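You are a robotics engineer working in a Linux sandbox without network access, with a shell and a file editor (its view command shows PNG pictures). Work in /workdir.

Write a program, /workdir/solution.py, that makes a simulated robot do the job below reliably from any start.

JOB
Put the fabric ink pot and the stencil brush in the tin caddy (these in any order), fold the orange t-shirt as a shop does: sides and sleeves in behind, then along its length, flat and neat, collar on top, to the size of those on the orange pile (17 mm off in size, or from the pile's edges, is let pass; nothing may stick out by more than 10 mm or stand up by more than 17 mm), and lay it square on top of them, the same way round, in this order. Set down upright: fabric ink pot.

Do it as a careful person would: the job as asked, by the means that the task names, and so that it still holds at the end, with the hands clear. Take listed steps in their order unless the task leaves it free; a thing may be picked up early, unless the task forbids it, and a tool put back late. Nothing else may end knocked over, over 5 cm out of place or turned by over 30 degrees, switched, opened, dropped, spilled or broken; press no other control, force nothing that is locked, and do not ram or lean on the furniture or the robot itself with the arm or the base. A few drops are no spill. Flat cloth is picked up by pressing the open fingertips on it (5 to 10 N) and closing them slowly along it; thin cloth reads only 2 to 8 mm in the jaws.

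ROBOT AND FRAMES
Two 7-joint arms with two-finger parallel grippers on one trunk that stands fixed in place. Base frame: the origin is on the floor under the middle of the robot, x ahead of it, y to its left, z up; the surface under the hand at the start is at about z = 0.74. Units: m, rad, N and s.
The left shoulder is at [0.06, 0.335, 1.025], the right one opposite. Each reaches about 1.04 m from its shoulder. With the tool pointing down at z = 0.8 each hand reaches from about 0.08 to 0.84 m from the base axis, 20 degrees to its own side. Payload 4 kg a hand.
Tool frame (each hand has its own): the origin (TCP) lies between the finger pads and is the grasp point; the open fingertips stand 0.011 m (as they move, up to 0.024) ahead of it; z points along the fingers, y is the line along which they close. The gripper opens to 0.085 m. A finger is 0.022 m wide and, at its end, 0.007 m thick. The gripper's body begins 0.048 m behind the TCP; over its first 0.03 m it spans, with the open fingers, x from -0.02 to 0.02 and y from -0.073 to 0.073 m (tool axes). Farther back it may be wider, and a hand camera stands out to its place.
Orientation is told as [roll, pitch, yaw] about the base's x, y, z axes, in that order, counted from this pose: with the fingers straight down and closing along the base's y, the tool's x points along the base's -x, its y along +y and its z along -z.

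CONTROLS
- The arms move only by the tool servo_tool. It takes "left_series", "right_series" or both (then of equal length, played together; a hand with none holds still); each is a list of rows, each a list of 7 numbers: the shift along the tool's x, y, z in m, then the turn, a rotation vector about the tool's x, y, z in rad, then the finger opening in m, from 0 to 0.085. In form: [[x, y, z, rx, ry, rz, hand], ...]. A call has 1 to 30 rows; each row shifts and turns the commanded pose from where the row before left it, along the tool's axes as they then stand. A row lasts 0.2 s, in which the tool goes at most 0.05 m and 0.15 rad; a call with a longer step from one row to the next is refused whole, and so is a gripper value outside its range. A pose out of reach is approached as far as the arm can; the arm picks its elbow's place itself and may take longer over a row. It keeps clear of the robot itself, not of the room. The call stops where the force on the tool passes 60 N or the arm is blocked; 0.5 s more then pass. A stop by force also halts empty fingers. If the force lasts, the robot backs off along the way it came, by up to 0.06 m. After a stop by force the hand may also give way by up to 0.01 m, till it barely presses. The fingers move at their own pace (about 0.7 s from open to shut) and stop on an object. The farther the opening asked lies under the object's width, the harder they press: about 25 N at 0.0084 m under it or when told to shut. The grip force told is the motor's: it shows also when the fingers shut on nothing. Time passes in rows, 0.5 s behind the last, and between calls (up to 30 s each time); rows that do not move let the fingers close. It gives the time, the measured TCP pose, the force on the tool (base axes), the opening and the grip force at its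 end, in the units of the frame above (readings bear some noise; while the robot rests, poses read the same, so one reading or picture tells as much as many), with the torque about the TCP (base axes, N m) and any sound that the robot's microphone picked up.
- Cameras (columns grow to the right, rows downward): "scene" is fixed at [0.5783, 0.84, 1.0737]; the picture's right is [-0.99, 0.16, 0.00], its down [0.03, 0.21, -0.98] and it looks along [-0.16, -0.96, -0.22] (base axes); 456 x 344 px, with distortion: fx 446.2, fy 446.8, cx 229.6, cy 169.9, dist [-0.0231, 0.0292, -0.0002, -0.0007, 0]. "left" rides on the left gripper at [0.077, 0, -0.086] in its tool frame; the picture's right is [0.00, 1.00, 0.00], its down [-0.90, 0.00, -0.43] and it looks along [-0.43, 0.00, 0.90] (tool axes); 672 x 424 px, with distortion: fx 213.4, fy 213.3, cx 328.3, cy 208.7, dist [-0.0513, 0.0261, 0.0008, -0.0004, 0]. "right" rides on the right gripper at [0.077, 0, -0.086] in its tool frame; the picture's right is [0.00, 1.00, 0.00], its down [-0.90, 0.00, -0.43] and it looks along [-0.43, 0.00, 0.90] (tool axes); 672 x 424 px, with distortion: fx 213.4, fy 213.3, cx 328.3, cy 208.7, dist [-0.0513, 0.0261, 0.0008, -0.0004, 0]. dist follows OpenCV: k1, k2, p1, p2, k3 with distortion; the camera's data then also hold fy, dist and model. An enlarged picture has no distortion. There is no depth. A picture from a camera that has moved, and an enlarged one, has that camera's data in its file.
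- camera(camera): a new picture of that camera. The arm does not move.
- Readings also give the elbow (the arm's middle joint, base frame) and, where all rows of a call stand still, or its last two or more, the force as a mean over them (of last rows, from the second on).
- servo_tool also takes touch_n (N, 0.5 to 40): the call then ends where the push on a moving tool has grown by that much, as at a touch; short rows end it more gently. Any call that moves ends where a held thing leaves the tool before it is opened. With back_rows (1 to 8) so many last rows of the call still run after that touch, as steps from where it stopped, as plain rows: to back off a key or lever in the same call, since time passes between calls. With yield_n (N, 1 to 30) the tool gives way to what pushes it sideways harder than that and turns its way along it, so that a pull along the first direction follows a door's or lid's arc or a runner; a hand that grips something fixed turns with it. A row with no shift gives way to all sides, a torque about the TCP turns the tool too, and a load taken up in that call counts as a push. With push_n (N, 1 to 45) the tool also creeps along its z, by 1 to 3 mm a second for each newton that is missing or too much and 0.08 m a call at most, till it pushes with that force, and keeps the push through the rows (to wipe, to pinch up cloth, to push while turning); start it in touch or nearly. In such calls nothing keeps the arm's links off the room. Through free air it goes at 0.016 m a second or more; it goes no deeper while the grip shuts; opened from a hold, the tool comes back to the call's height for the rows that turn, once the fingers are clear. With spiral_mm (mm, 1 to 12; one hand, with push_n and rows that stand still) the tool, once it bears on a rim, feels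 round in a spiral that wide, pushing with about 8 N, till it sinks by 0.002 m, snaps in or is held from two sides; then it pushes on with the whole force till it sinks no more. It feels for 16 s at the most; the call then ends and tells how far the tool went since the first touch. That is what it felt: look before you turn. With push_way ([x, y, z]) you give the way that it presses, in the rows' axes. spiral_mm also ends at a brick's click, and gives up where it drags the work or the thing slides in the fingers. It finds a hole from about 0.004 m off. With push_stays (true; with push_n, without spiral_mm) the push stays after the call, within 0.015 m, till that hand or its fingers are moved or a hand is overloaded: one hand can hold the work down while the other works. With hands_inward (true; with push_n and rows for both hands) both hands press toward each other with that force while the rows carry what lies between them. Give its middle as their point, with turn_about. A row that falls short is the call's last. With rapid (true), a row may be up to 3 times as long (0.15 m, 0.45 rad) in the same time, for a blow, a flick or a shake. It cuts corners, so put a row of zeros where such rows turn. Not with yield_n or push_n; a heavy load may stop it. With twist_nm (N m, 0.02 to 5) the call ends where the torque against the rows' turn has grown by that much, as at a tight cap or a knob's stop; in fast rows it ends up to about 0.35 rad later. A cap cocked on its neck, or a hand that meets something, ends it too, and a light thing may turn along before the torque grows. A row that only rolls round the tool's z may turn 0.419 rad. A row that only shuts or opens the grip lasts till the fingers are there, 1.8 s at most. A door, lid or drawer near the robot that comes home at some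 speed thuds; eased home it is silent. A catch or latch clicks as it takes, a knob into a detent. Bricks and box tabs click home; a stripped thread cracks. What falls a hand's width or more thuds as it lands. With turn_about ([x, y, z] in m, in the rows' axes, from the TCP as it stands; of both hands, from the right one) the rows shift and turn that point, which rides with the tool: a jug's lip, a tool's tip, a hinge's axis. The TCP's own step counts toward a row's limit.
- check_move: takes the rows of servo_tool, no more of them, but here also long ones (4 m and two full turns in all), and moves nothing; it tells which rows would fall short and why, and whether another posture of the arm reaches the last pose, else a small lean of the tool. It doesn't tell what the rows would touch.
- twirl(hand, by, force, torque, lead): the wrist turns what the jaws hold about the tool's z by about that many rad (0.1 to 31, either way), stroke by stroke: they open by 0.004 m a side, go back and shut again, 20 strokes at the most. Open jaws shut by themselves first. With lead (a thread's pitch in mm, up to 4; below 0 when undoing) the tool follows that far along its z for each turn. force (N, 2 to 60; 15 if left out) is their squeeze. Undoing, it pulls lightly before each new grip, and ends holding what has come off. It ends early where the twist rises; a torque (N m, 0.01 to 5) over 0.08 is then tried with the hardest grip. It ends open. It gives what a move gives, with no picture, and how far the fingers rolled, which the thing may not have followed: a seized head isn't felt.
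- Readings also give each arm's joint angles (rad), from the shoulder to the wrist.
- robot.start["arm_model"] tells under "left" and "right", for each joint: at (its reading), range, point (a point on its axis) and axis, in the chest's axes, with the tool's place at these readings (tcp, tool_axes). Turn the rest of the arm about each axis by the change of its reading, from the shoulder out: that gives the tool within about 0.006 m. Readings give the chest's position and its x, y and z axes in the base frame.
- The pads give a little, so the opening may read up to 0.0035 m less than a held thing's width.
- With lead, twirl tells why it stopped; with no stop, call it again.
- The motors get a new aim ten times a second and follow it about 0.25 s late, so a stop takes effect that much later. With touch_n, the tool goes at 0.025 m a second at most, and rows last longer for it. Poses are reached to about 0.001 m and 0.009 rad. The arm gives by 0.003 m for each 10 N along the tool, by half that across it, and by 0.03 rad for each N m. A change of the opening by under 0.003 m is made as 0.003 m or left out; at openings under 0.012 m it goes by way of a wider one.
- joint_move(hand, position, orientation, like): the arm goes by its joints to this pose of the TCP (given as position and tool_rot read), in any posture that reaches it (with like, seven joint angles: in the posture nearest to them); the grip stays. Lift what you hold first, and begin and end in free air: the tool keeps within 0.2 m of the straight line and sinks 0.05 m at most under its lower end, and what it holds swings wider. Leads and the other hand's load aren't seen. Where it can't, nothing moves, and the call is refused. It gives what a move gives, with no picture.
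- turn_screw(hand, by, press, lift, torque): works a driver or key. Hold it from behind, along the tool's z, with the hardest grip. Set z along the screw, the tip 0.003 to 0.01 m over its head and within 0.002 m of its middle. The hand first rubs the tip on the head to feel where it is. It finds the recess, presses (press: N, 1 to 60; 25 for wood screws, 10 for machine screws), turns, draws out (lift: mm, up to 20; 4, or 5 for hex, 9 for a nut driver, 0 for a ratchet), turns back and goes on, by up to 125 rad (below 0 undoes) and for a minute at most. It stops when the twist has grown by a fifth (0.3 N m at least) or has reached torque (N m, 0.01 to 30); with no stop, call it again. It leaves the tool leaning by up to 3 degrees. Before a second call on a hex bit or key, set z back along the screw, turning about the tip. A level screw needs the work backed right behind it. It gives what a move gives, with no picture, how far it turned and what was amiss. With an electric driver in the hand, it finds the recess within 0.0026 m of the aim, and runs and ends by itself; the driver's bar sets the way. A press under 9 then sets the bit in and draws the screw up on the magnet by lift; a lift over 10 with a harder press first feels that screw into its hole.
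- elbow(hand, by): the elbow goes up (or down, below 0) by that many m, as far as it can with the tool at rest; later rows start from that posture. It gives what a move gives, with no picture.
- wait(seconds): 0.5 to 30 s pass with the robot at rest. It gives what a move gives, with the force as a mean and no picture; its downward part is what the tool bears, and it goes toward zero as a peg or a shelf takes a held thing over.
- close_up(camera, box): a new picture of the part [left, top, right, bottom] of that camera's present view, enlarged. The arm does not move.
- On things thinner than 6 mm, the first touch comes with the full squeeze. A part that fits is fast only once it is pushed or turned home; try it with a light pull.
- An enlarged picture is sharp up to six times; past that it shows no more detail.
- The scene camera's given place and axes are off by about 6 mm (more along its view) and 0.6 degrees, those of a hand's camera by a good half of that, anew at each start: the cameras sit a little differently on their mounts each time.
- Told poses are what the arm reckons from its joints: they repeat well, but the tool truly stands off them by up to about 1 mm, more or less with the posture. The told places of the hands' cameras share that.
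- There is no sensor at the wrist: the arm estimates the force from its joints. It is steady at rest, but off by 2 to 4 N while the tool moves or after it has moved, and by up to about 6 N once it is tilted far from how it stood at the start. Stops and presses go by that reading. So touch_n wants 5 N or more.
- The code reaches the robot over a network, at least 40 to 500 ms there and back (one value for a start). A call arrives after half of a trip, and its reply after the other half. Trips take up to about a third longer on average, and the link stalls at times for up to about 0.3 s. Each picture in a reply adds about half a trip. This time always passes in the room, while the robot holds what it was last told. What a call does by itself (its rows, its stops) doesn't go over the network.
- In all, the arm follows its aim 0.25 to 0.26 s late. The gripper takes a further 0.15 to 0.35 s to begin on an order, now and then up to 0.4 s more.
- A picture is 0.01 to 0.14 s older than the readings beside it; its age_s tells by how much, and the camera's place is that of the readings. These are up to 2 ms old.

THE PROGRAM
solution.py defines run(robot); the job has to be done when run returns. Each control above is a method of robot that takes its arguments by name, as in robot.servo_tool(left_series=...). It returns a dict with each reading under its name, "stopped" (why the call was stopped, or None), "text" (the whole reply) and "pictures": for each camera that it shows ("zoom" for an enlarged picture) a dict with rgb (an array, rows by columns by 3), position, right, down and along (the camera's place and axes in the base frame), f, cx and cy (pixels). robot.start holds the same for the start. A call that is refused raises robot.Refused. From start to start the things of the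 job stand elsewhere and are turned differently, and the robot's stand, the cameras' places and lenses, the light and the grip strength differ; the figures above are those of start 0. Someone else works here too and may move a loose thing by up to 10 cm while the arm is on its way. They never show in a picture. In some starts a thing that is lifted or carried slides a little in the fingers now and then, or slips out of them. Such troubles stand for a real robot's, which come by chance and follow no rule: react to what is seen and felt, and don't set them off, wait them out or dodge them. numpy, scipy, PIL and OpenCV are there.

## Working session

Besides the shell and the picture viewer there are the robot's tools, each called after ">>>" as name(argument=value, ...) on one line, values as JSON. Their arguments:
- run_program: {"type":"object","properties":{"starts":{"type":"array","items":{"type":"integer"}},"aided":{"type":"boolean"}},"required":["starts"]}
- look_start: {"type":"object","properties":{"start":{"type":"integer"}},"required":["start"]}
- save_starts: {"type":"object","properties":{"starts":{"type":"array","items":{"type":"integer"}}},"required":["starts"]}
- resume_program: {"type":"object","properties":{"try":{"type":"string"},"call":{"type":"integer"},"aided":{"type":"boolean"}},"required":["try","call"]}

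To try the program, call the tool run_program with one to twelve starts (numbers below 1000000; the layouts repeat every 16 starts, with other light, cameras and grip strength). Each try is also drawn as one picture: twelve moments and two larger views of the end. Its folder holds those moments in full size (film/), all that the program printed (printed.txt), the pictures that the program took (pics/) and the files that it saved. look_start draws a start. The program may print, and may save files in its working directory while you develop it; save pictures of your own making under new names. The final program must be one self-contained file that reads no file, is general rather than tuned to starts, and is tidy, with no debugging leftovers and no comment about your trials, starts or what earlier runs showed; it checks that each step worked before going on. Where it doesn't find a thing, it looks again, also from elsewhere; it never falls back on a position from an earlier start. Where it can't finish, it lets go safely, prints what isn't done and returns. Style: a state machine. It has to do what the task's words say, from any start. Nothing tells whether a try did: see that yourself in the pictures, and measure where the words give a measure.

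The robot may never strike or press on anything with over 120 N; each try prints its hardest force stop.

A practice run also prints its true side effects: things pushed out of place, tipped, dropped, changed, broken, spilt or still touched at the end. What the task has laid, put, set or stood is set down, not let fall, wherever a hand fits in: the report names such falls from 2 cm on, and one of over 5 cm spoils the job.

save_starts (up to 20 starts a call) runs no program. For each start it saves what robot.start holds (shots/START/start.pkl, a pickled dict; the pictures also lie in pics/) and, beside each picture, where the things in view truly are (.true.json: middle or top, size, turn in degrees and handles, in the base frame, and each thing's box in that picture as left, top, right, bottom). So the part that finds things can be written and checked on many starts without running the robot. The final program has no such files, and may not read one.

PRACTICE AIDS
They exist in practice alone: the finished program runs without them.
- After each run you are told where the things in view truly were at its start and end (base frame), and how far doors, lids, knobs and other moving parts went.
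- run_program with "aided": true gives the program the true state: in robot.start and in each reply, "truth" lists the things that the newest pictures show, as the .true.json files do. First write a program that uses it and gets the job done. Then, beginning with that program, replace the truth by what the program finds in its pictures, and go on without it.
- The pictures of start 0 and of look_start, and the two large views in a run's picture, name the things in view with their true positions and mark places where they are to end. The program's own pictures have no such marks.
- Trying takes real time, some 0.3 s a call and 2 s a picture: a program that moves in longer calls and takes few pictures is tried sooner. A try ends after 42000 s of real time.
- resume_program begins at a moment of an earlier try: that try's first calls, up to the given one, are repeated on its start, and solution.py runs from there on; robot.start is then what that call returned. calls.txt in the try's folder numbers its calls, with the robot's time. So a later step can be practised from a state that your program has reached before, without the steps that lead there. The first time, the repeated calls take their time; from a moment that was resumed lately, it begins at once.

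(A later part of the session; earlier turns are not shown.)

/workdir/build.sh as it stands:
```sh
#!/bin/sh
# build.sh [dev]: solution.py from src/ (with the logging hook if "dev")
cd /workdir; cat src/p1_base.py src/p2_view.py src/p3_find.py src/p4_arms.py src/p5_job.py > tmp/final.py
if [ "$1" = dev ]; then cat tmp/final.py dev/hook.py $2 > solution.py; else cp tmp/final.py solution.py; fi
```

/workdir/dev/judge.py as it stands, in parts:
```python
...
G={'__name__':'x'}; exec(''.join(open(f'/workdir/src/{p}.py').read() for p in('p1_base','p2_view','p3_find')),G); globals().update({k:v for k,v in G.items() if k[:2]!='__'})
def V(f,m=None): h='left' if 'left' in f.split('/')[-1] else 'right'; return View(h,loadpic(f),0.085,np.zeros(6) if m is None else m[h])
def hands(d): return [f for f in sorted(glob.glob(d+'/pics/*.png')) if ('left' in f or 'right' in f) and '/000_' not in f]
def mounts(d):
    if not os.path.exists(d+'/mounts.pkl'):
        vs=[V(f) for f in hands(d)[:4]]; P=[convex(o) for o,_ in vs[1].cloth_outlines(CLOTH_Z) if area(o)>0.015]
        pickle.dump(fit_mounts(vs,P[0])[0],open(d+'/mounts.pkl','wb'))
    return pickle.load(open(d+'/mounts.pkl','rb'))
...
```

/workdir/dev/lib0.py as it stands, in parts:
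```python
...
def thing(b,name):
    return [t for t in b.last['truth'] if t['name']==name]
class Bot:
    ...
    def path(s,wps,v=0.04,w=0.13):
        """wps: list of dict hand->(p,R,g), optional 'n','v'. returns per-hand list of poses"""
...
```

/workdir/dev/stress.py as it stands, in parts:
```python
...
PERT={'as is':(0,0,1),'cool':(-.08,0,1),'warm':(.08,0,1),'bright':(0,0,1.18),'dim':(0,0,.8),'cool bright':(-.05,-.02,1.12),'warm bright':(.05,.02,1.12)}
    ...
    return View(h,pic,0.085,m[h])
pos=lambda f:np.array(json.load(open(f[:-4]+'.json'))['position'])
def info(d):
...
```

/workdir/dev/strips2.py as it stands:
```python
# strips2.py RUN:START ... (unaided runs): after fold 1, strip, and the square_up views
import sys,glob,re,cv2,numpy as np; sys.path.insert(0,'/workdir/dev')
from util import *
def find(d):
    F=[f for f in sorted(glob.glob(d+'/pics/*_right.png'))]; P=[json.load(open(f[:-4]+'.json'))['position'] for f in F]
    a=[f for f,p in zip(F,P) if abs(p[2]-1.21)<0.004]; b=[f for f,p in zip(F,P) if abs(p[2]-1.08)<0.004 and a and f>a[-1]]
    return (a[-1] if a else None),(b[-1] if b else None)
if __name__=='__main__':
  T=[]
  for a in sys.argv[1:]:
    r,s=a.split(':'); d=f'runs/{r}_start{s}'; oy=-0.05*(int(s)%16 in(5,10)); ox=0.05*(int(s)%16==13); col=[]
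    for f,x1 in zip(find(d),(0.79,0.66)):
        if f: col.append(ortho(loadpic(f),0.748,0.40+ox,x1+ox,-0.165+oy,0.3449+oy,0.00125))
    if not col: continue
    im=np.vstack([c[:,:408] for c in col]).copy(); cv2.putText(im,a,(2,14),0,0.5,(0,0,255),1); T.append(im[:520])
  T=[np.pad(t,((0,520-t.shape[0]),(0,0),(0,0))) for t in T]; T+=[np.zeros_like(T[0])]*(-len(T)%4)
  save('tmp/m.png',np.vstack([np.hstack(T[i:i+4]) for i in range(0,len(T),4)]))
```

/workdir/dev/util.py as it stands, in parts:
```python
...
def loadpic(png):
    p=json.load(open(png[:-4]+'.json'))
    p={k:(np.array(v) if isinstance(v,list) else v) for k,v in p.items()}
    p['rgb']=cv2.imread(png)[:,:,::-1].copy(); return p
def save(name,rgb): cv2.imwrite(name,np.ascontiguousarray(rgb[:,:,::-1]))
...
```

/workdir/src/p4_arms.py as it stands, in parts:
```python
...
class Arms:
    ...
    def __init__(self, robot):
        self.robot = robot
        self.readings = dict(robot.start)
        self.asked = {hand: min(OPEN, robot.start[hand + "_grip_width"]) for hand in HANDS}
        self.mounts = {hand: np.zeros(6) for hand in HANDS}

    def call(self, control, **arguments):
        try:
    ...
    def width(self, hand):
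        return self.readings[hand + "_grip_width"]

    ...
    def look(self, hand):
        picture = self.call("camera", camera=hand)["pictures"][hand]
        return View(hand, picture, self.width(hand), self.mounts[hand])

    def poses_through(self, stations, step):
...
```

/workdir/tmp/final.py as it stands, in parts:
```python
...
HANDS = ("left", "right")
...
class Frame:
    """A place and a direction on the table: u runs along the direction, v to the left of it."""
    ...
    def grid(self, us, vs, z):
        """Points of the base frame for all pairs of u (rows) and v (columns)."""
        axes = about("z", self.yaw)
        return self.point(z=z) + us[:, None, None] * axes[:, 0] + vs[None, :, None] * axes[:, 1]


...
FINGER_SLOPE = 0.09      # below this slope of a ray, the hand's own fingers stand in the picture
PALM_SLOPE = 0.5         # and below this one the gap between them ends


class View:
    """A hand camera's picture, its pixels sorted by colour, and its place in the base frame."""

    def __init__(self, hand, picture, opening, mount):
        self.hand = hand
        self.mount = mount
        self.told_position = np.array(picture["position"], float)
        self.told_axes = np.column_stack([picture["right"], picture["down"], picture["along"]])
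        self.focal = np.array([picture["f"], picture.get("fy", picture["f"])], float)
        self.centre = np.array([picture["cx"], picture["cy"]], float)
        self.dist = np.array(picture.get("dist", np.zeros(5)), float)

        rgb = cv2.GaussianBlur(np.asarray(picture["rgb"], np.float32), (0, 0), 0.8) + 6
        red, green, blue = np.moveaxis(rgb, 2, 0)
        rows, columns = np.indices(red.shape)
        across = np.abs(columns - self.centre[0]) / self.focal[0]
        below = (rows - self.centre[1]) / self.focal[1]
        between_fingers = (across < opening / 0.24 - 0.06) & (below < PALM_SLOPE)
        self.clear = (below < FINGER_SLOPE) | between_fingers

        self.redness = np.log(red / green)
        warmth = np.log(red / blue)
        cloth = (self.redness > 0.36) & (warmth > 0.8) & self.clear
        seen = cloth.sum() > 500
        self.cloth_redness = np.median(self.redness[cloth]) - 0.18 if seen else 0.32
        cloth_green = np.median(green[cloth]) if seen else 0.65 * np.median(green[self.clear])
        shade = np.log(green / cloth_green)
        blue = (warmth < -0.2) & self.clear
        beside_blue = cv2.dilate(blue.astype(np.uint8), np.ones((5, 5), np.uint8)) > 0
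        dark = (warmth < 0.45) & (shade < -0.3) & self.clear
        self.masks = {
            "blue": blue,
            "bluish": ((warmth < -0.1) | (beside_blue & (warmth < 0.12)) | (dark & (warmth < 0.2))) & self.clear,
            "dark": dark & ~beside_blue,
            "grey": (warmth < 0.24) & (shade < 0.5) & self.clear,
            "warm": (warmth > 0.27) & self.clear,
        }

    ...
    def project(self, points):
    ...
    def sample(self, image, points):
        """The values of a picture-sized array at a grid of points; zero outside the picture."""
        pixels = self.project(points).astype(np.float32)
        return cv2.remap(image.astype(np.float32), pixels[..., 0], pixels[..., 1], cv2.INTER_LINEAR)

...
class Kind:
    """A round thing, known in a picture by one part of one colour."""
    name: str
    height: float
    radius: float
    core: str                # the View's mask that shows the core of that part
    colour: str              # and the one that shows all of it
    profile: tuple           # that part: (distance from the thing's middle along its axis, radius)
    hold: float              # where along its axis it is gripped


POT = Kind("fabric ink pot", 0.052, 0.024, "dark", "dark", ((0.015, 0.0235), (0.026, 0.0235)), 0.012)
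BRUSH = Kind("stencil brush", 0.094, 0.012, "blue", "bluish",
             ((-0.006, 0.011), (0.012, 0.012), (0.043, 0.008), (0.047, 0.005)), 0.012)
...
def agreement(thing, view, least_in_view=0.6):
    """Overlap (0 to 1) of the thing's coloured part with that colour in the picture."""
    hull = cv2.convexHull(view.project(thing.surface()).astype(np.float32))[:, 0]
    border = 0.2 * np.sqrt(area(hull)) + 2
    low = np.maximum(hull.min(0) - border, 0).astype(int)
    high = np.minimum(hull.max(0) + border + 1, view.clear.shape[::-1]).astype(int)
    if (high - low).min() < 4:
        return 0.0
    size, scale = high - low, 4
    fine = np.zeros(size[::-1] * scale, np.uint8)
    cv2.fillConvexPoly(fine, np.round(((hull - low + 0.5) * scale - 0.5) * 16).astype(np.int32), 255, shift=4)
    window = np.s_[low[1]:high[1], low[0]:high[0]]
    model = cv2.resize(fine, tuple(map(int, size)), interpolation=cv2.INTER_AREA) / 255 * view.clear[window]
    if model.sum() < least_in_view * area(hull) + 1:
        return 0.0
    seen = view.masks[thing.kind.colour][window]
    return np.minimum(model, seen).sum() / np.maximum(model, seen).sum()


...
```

```bash
cd /workdir; cat > dev/col2.py <<'E'
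import sys,json; sys.path.insert(0,'/workdir/dev')
from judge import *
np.set_printoptions(precision=2,suppress=True,linewidth=220)
R=[]
for d in sorted(glob.glob('runs/03[12]_start*')):
    s=int(d.split('start')[1]); ox=0.05*(s%16==13); oy=-0.05*(s%16 in(5,10)); P=[]
    for i,f in enumerate([f for f in hands(d) if 'right' in f][:22]):
        v=V(f,mounts(d)); rgb=cv2.GaussianBlur(loadpic(f)['rgb'].astype(np.float32),(0,0),0.8)+6; w=np.log(rgb[...,0]/rgb[...,2])
        pm=rgb[385:420,290:370].reshape(-1,3); palm=np.log(pm[:,0].mean()/pm[:,2].mean()); P.append(palm)
        C=Frame(.735+ox,-.365+oy); g=C.grid(np.arange(-.045,-.01,.005),np.arange(-.06,.06,.005),.745); t=C.grid(np.arange(.075,.11,.005),np.arange(-.02,.12,.005),.74)
        if v.sample(v.clear,g).min()>.99 and v.sample(v.clear,t).min()>.99 and v.project(g)[...,1].max()<228: R.append([s,i,palm,np.median(v.sample(w,g)),np.median(v.sample(w,t)),np.median(v.sample(rgb[...,0],g)),np.median(v.sample(rgb[...,0],t)),P[0]])
    print(s,np.array(P))
R=np.array(R); print(np.percentile(R,[0,5,50,95,100],axis=0))
for j in(2,7):
  for k in(3,4): c=np.polyfit(R[:,j],R[:,k],1); r=R[:,k]-np.polyval(c,R[:,j]); print(j,k,c,r.std(),r.min(),r.max(),R[:,k].std())
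E
python3 dev/col2.py
```

```text
0 [0.09 0.13 0.1  0.15 0.11 0.11 0.09 0.09 0.13 0.17 0.15 0.09 0.11 0.13 0.16 0.15 0.08 0.12 0.2  0.04 0.11]
1 [0.07 0.11 0.04 0.12 0.09 0.09 0.07 0.04 0.07 0.15 0.07 0.04 0.08 0.15 0.12 0.07 0.01 0.06 0.07 0.12 0.06 0.09]
10 [0.29 0.33 0.28 0.36 0.32 0.31 0.29 0.26 0.28 0.36 0.34 0.29 0.29 0.3  0.35 0.34 0.28 0.32 0.4  0.23 0.32]
11 [0.25 0.31 0.24 0.3  0.28 0.28 0.25 0.23 0.26 0.33 0.32 0.25 0.28 0.31 0.32 0.31 0.24 0.29 0.35 0.2  0.28]
13 [0.26 0.3  0.24 0.31 0.28 0.28 0.26 0.23 0.25 0.32 0.3  0.26 0.26 0.29 0.3  0.31 0.29 0.25 0.28 0.34 0.19 0.28]
2 [0.23 0.28 0.21 0.28 0.24 0.24 0.22 0.2  0.25 0.32 0.26 0.23 0.19 0.21 0.3  0.26 0.22 0.25 0.3  0.19 0.24]
3 [0.16 0.21 0.16 0.22 0.19 0.2  0.16 0.15 0.18 0.25 0.23 0.16 0.17 0.22 0.23 0.24 0.22 0.15 0.2  0.27 0.11 0.12]
4 [0.23 0.27 0.23 0.29 0.26 0.26 0.23 0.23 0.26 0.32 0.23 0.22 0.25 0.32 0.3  0.23 0.23 0.24 0.3  0.3  0.22 0.27]
5 [0.14 0.17 0.13 0.19 0.15 0.15 0.13 0.13 0.14 0.22 0.2  0.13 0.16 0.17 0.2  0.19 0.13 0.17 0.24 0.08 0.15]
6 [0.21 0.26 0.19 0.26 0.24 0.24 0.2  0.19 0.23 0.29 0.27 0.2  0.16 0.2  0.21 0.26 0.19 0.25 0.32 0.15 0.23]
7 [0.1  0.15 0.1  0.16 0.13 0.12 0.1  0.1  0.13 0.19 0.17 0.1  0.15 0.17 0.18 0.17 0.1  0.14 0.22 0.05 0.05 0.13]
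9 [0.26 0.3  0.26 0.33 0.3  0.3  0.26 0.25 0.27 0.33 0.31 0.26 0.26 0.3  0.31 0.33 0.31 0.24 0.3  0.38 0.2  0.3 ]
100 [0.18 0.22 0.18 0.24 0.22 0.22 0.18 0.18 0.22 0.27 0.18 0.18 0.21 0.27 0.24 0.18 0.19 0.2  0.26 0.24 0.18 0.22]
101 [ 0.    0.04 -0.01  0.06  0.02  0.03 -0.   -0.01  0.01  0.09  0.06 -0.    0.02  0.03  0.07  0.05 -0.   -0.    0.   -0.   -0.    0.  ]
102 [ 0.06  0.09  0.05  0.12  0.09  0.09  0.06  0.05  0.1   0.14  0.11  0.06 -0.    0.03  0.07  0.11  0.05  0.1   0.17  0.01  0.08]
103 [0.28 0.33 0.28 0.32 0.3  0.3  0.28 0.28 0.31 0.36 0.34 0.28 0.3  0.32 0.35 0.33 0.27 0.31 0.38 0.23 0.29]
104 [0.08 0.12 0.07 0.14 0.1  0.1  0.08 0.06 0.09 0.17 0.12 0.08 0.08 0.12 0.14 0.17 0.12 0.07 0.11 0.2  0.03 0.03]
105 [0.05 0.09 0.06 0.1  0.06 0.06 0.05 0.05 0.08 0.14 0.09 0.06 0.05 0.09 0.11 0.13 0.09 0.05 0.08 0.14]
106 [0.22 0.26 0.22 0.28 0.24 0.24 0.22 0.21 0.23 0.32 0.29 0.22 0.23 0.23 0.29 0.28 0.22 0.25 0.33 0.18 0.25]
107 [0.18 0.23 0.18 0.25 0.22 0.22 0.19 0.17 0.2  0.26 0.24 0.18 0.19 0.2  0.23 0.24 0.23 0.18 0.22 0.3  0.12 0.22]
108 [0.08 0.12 0.09 0.13 0.1  0.1  0.08 0.07 0.1  0.17 0.13 0.08 0.08 0.13 0.15 0.17 0.14 0.08 0.11 0.18 0.03 0.03]
109 [0.23 0.26 0.23 0.28 0.25 0.25 0.23 0.22 0.23 0.31 0.29 0.23 0.23 0.28 0.29 0.31 0.29 0.22 0.26 0.33 0.17 0.25]
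110 [0.26 0.3  0.24 0.31 0.29 0.3  0.25 0.23 0.27 0.34 0.32 0.26 0.25 0.3  0.31 0.33 0.31 0.24 0.29 0.36 0.2  0.21]
111 [0.17 0.23 0.17 0.24 0.21 0.21 0.18 0.17 0.2  0.27 0.24 0.18 0.18 0.22 0.25 0.27 0.24 0.17 0.21 0.28 0.13 0.21]
[[  0.     0.    -0.    -0.09   0.27  93.12 123.03   0.  ]
 [  1.     0.     0.05  -0.07   0.34 110.23 152.24   0.  ]
 [100.    11.     0.22   0.04   0.44 151.11 194.16   0.18]
 [110.    18.     0.33   0.12   0.52 190.19 242.82   0.28]
 [111.    21.     0.36   0.15   0.57 224.45 260.65   0.29]]
2 3 [ 0.51 -0.06] 0.03450401050894142 -0.06280303251305842 0.08904743279658511 0.05908123176652736
2 4 [0.41 0.36] 0.040663358814104 -0.13856109258006644 0.09434950712087725 0.05580218922262454
7 3 [ 0.66 -0.07] 0.01849920877695807 -0.0368455778433929 0.05218312729150859 0.05908123176652736
7 4 [0.57 0.34] 0.028248539546035446 -0.09808064853840509 0.06746705942802433 0.05580218922262454
```

```bash
cd /workdir; python3 - <<'E'
import sys; sys.path.insert(0,'/workdir/dev')
from judge import *
from strips2 import find
T=[]
for d in('runs/032_start105','runs/031_start9','runs/031_start2'):
    f=find(d)[1]; raw=loadpic(f)['rgb']; rgb=cv2.GaussianBlur(raw.astype(np.float32),(0,0),0.8)+6; v=V(f,mounts(d))
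    print(d,'cloth_redness',v.cloth_redness)
    for x in(170,185,200,215,230,260,330,450): print(x,[ (tuple(rgb[y,x].round().astype(int).tolist()),round(float(v.redness[y,x]),2)) for y in(60,100,130,190)])
    r=np.clip(v.redness*300,0,255).astype(np.uint8); df=np.clip((rgb[...,0]-rgb[...,1])*2,0,255).astype(np.uint8)
    T.append(np.hstack([raw[20:230,130:520],cv2.applyColorMap(r,cv2.COLORMAP_JET)[20:230,130:520,::-1],cv2.applyColorMap(df,cv2.COLORMAP_JET)[20:230,130:520,::-1]]))
save('tmp/m.png',np.vstack(T))
E
```

```text
runs/032_start105 cloth_redness 0.36954755
170 [((261, 208, 137), 0.23), ((252, 178, 117), 0.34), ((260, 261, 261), -0.0), ((261, 261, 261), 0.0)]
185 [((261, 197, 119), 0.28), ((261, 189, 115), 0.32), ((260, 183, 111), 0.35), ((261, 261, 261), 0.0)]
200 [((260, 181, 106), 0.36), ((256, 183, 116), 0.34), ((261, 197, 120), 0.28), ((261, 261, 261), 0.0)]
215 [((253, 161, 91), 0.45), ((261, 197, 116), 0.28), ((256, 185, 120), 0.32), ((260, 260, 260), 0.0)]
230 [((241, 144, 79), 0.51), ((259, 185, 104), 0.34), ((260, 174, 98), 0.4), ((261, 261, 261), 0.0)]
260 [((222, 122, 67), 0.6), ((261, 261, 261), -0.0), ((261, 261, 261), 0.0), ((261, 261, 261), -0.0)]
330 [((208, 106, 58), 0.67), ((258, 247, 227), 0.04), ((252, 207, 172), 0.19), ((261, 261, 230), 0.0)]
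450 [((223, 121, 67), 0.61), ((241, 142, 81), 0.53), ((246, 148, 83), 0.51), ((260, 187, 116), 0.33)]
runs/031_start9 cloth_redness 0.3224857
170 [((259, 194, 146), 0.29), ((261, 261, 248), -0.0), ((260, 261, 260), -0.0), ((261, 261, 261), -0.0)]
185 [((261, 173, 101), 0.41), ((236, 147, 82), 0.47), ((254, 226, 188), 0.12), ((261, 261, 260), 0.0)]
200 [((261, 166, 91), 0.45), ((261, 167, 97), 0.45), ((261, 172, 99), 0.41), ((260, 261, 261), -0.0)]
215 [((253, 154, 80), 0.49), ((260, 174, 102), 0.4), ((261, 169, 106), 0.43), ((261, 260, 243), 0.0)]
230 [((247, 150, 76), 0.5), ((260, 169, 93), 0.43), ((260, 163, 85), 0.47), ((261, 261, 249), 0.0)]
260 [((217, 130, 63), 0.52), ((260, 260, 260), 0.0), ((261, 253, 234), 0.03), ((261, 260, 231), 0.0)]
330 [((250, 223, 186), 0.11), ((254, 235, 197), 0.08), ((253, 207, 164), 0.2), ((261, 256, 198), 0.02)]
450 [((209, 122, 60), 0.54), ((232, 141, 70), 0.5), ((218, 132, 68), 0.5), ((261, 245, 188), 0.06)]
runs/031_start2 cloth_redness 0.33058387
170 [((162, 101, 59), 0.47), ((143, 93, 52), 0.43), ((172, 172, 158), 0.0), ((175, 176, 170), -0.01)]
185 [((163, 103, 59), 0.46), ((156, 99, 58), 0.45), ((151, 97, 55), 0.44), ((176, 174, 161), 0.01)]
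200 [((150, 93, 48), 0.47), ((150, 94, 56), 0.47), ((159, 101, 58), 0.45), ((176, 172, 153), 0.02)]
215 [((139, 85, 43), 0.49), ((158, 99, 55), 0.47), ((146, 94, 56), 0.44), ((172, 165, 137), 0.05)]
230 [((139, 85, 44), 0.49), ((151, 93, 48), 0.49), ((146, 90, 44), 0.49), ((172, 163, 135), 0.06)]
260 [((124, 71, 36), 0.55), ((174, 172, 161), 0.01), ((156, 137, 116), 0.13), ((170, 157, 126), 0.08)]
330 [((144, 120, 103), 0.18), ((143, 119, 99), 0.18), ((147, 118, 94), 0.22), ((152, 129, 105), 0.16)]
450 [((121, 69, 34), 0.55), ((132, 81, 41), 0.49), ((127, 75, 38), 0.53), ((143, 109, 85), 0.27)]
```

View /workdir/tmp/m.png

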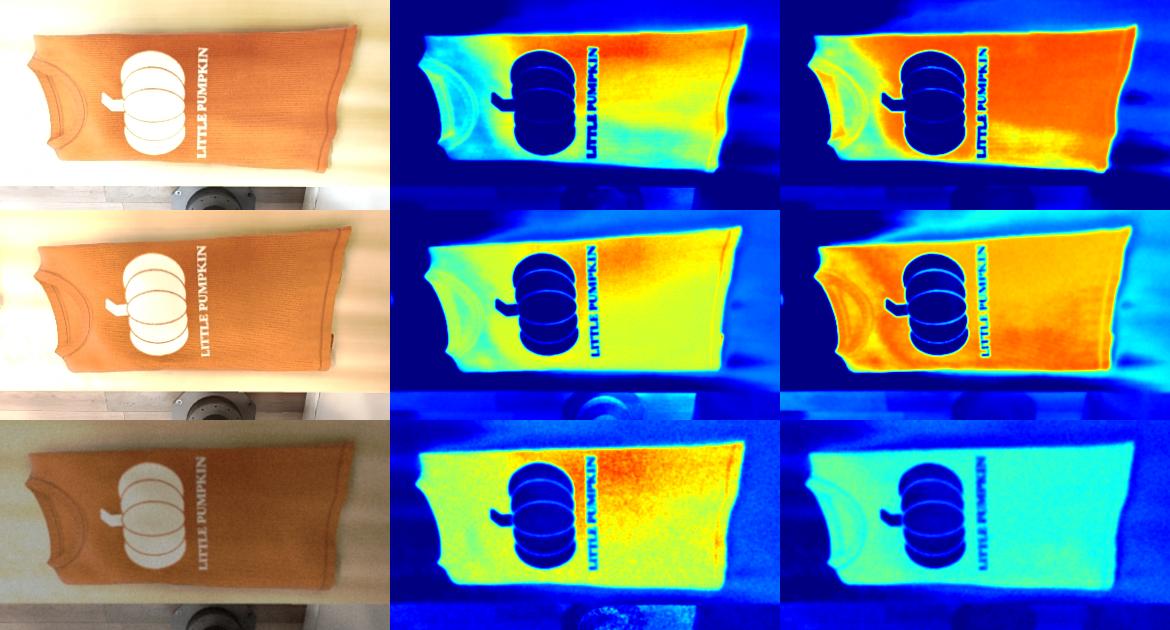

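```bash
cd /workdir; cp -r src tmp/src_032; python3 - <<'E'
import sys; sys.path.insert(0,'dev'); from ed import *
view('''

class View:
''','''

def colour_cast(picture):
    """How much warmer than usual a camera shows things, judged by the gripper's black palm."""
    row, column = round(picture["cy"] + 0.9 * picture["f"]), round(picture["cx"])
    red, _, blue = np.mean(picture["rgb"][row - 17:row + 17, column - 40:column + 40], axis=(0, 1)) + DARK_NOISE
    return 0.65 * (np.log(red / blue) - 0.18)


class View:
''')
view('''PALM_SLOPE = 0.5         # and below this one the gap between them ends
''','''PALM_SLOPE = 0.5         # and below this one the gap between them ends
DARK_NOISE = 6           # added to each channel, so that the colours of dark pixels are steady
''')
view("def __init__(self, hand, picture, opening, mount):","def __init__(self, hand, picture, opening, mount, cast):")
view("(0, 0), 0.8) + 6\n","(0, 0), 0.8) + DARK_NOISE\n")
view('''        self.redness = np.log(red / green)
        warmth = np.log(red / blue)
''','''        redness, warmth = np.log(red / green), np.log(red / blue) - np.float32(cast)
        glare = np.clip((red - 245) / 12, 0, 1)      # where red is cut off, orange shows paler than it is
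        self.redness = np.maximum(redness, glare * np.minimum(0.85 * redness + 0.35 * warmth, 0.5))
''')
view('blue = (warmth < -0.2) & self.clear','blue = (warmth < -0.17) & self.clear')
view('''            "grey": (warmth < 0.24) & (shade < 0.5) & self.clear,
            "warm": (warmth > 0.27) & self.clear,
''','''            "grey": (warmth < 0.22) & (shade < 0.5) & (glare < 0.5) & self.clear,
            "warm": ((warmth > 0.25) | (glare > 0.5)) & self.clear,
''')
find('''    colour: str              # and the one that shows all of it
''','''    colours: tuple           # and those that show all of it, on one ground or another
''')
find('''0.024, "dark", "dark", ((''','''0.024, "dark", ("dark",), ((''')
find('''0.012, "blue", "bluish",''','''0.012, "blue", ("bluish", "blue"),''')
find('''    seen = view.masks[thing.kind.colour][window]
    return np.minimum(model, seen).sum() / np.maximum(model, seen).sum()
''','''    masks = (view.masks[colour][window] for colour in thing.kind.colours)
    return max(np.minimum(model, seen).sum() / np.maximum(model, seen).sum() for seen in masks)
''')
arms('''        self.mounts = {hand: np.zeros(6) for hand in HANDS}
''','''        self.mounts = {hand: np.zeros(6) for hand in HANDS}
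        self.casts = {}
''')
arms('''        return View(hand, picture, self.width(hand), self.mounts[hand])
''','''        cast = self.casts.setdefault(hand, colour_cast(picture))
        return View(hand, picture, self.width(hand), self.mounts[hand], cast)
''')
import re
s=open('dev/judge.py').read()
s=s.replace("return View(h,loadpic(f),0.085,np.zeros(6) if m is None else m[h])","return View(h,loadpic(f),0.085,np.zeros(6) if m is None else m[h],colour_cast(loadpic(first(f,h))))")
s=s.replace("def hands(d)","def first(f,h): return [g for g in hands(f.split('/pics')[0]) if h in g.split('/')[-1]][0]\ndef hands(d)")
open('dev/judge.py','w').write(s)
s=open('dev/stress.py').read()
a=s.index('def W('); b=s.index('pos=lambda')
s=s[:a]+'''def PP(f,p):
    w,r,g=PERT[p]; pic=loadpic(f); pic['rgb']=np.clip(pic['rgb']*g*np.exp([w/2+r,0,-w/2+r]),0,255).round().astype(np.uint8); return pic
def W(f,m,p):
    h='left' if 'left' in f.split('/')[-1] else 'right'
    w=PERT[p][0]; return View(h,PP(f,p),0.085,m[h],colour_cast(loadpic(first(f,h)))+w*0.95)
'''+s[b:]
open('dev/stress.py','w').write(s)
E
export OMP_NUM_THREADS=1 OPENBLAS_NUM_THREADS=1; python3 dev/stress.py things; python3 dev/stress.py cloth; python3 dev/stress.py caddy
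```

```text
k pot outlook     as is n= 24 [0.803, 0.815, 0.859, 0.882, 0.896] [0.1, 0.4, 1.6, 3.1, 3.7] MISS 0 []
k pot outlook     pert  n=144 [0.803, 0.812, 0.858, 0.884, 0.902] [0.1, 0.5, 1.6, 3.2, 4.0] MISS 0 []
k pot near1       as is n= 24 [0.932, 0.934, 0.971, 0.978, 0.979] [0.2, 0.6, 1.4, 2.9, 3.1] MISS 0 []
k pot near1       pert  n=144 [0.931, 0.933, 0.97, 0.979, 0.979] [0.2, 0.5, 1.4, 3.0, 3.1] MISS 0 []
k pot near2       as is n= 24 [0.949, 0.963, 0.977, 0.982, 0.983] [0.6, 0.8, 1.6, 2.8, 3.1] MISS 0 []
k pot near2       pert  n=144 [0.946, 0.963, 0.977, 0.983, 0.983] [0.6, 0.7, 1.6, 2.9, 3.3] MISS 0 []
k pot caddyU      as is n= 24 [0.843, 0.886, 0.914, 0.941, 0.942] [0.6, 0.8, 2.7, 5.4, 5.5] MISS 0 []
k pot caddyU      pert  n=144 [0.84, 0.884, 0.914, 0.941, 0.943] [0.5, 0.7, 2.7, 5.5, 5.6] MISS 0 []
k pot outlook in  as is n= 24 [0.552, 0.56, 0.74, 0.781, 0.797] [2.0, 2.4, 6.0, 858.5, 897.4] MISS 1 [('start101', 'as is')]
k pot outlook in  pert  n=144 [0.553, 0.579, 0.742, 0.784, 0.8] [1.6, 2.2, 5.8, 894.9, 897.1] MISS 11 [('start5', 'warm'), ('start5', 'dim'), ('start5', 'warm bright')]
brush outlook     as is n= 24 [0.69, 0.717, 0.825, 0.866, 0.883] [0.2, 0.6, 2.0, 3.3, 3.7] MISS 0 []
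brush outlook     pert  n=144 [0.637, 0.716, 0.82, 0.865, 0.883] [0.1, 0.6, 2.0, 3.4, 3.8] MISS 0 []
brush near1       as is n= 24 [0.852, 0.877, 0.918, 0.953, 0.954] [0.6, 0.8, 1.8, 4.3, 4.5] MISS 0 []
brush near1       pert  n=144 [0.85, 0.866, 0.911, 0.953, 0.955] [0.4, 0.6, 1.7, 4.5, 5.7] MISS 0 []
brush near2       as is n= 24 [0.877, 0.889, 0.912, 0.941, 0.948] [0.3, 0.4, 2.2, 3.9, 4.4] MISS 1 [('start107', 'as is')]
brush near2       pert  n=144 [0.872, 0.885, 0.912, 0.943, 0.948] [0.2, 0.3, 2.1, 4.1, 4.8] MISS 6 [('start107', 'cool'), ('start107', 'warm'), ('start107', 'bright')]
brush caddyU      as is n= 15 [0.915, 0.918, 0.934, 0.942, 0.947] [1.3, 1.4, 2.7, 5.4, 5.9] MISS 0 []
brush caddyU      pert  n= 90 [0.914, 0.917, 0.935, 0.946, 0.947] [1.3, 1.4, 2.7, 5.9, 6.0] MISS 0 []
brush caddyL      as is n=  9 [0.828, 0.831, 0.895, 0.908, 0.909] [0.6, 0.7, 2.6, 4.7, 5.0] MISS 0 []
brush caddyL      pert  n= 54 [0.814, 0.821, 0.895, 0.908, 0.91] [0.5, 0.7, 2.6, 4.6, 4.9] MISS 0 []
brush outlook in  as is n=  1 [0.764, 0.764, 0.764, 0.764, 0.764] [3.7, 3.7, 3.7, 3.7, 3.7] MISS 0 []
brush outlook in  pert  n=  6 [0.76, 0.76, 0.761, 0.764, 0.764] [3.3, 3.3, 3.3, 3.7, 3.7] MISS 0 []
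shirt             as is n= 23 [0.437, 0.44, 0.441, 0.444, 0.444] [1.5, 1.7, 3.5, 5.4, 6.4] MISS 0 []
shirt             pert  n=138 [0.437, 0.439, 0.441, 0.444, 0.444] [1.1, 1.6, 3.5, 5.5, 6.4] MISS 0 []
half              as is n= 23 [0.446, 0.447, 0.451, 0.456, 0.458] [37.0, 38.2, 38.9, 40.1, 40.6] MISS 0 []
half              pert  n=138 [0.446, 0.446, 0.451, 0.456, 0.46] [36.9, 38.0, 39.0, 40.5, 41.6] MISS 0 []
strip             as is n= 23 [0.43, 0.43, 0.434, 0.439, 0.442] [171.6, 173.3, 176.7, 182.1, 183.2] MISS 0 []
strip             pert  n=138 [0.377, 0.43, 0.434, 0.441, 0.442] [139.4, 171.7, 176.9, 183.0, 183.4] MISS 0 []
stack             as is n= 23 [0.215, 0.215, 0.217, 0.218, 0.219] [0.7, 1.1, 1.7, 3.2, 3.7] MISS 0 []
stack             pert  n=138 [0.214, 0.215, 0.217, 0.219, 0.219] [0.6, 1.0, 1.7, 3.3, 3.7] MISS 0 []
survey            as is n= 23 [0.773, 0.773, 0.777, 0.779, 0.781] [0.2, 0.2, 0.3, 0.4, 0.4] MISS 0 []
survey            pert  n=138 [0.772, 0.773, 0.776, 0.779, 0.782] [0.2, 0.2, 0.3, 0.4, 0.5] MISS 0 []
hang              as is n= 22 [1.0, 1.0, 1.003, 1.014, 1.014] [0.0, 0.0, 3.0, 9.3, 10.0] MISS 0 []
hang              pert  n=132 [1.0, 1.0, 1.003, 1.014, 1.015] [0.0, 0.0, 2.5, 9.4, 10.0] MISS 0 []
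survey            as is n= 24 [1.0, 1.0, 1.0, 1.0, 1.0] [1.4, 1.4, 1.4, 4.1, 4.2] MISS 0 []
survey            pert  n=144 [1.0, 1.0, 1.0, 1.0, 1.0] [1.4, 1.4, 1.4, 4.2, 4.2] MISS 0 []
beside            as is n= 48 [0.985, 0.985, 1.0, 1.0, 1.0] [1.0, 1.0, 2.2, 3.6, 4.1] MISS 0 []
beside            pert  n=288 [0.985, 0.985, 1.0, 1.0, 1.0] [1.0, 1.0, 2.2, 3.6, 4.1] MISS 4 [('start105', 'bright'), ('start105', 'bright'), ('start105', 'warm bright')]
```

```bash
cd /workdir && ./build.sh && wc -l solution.py
```

```text
1177 solution.py
```

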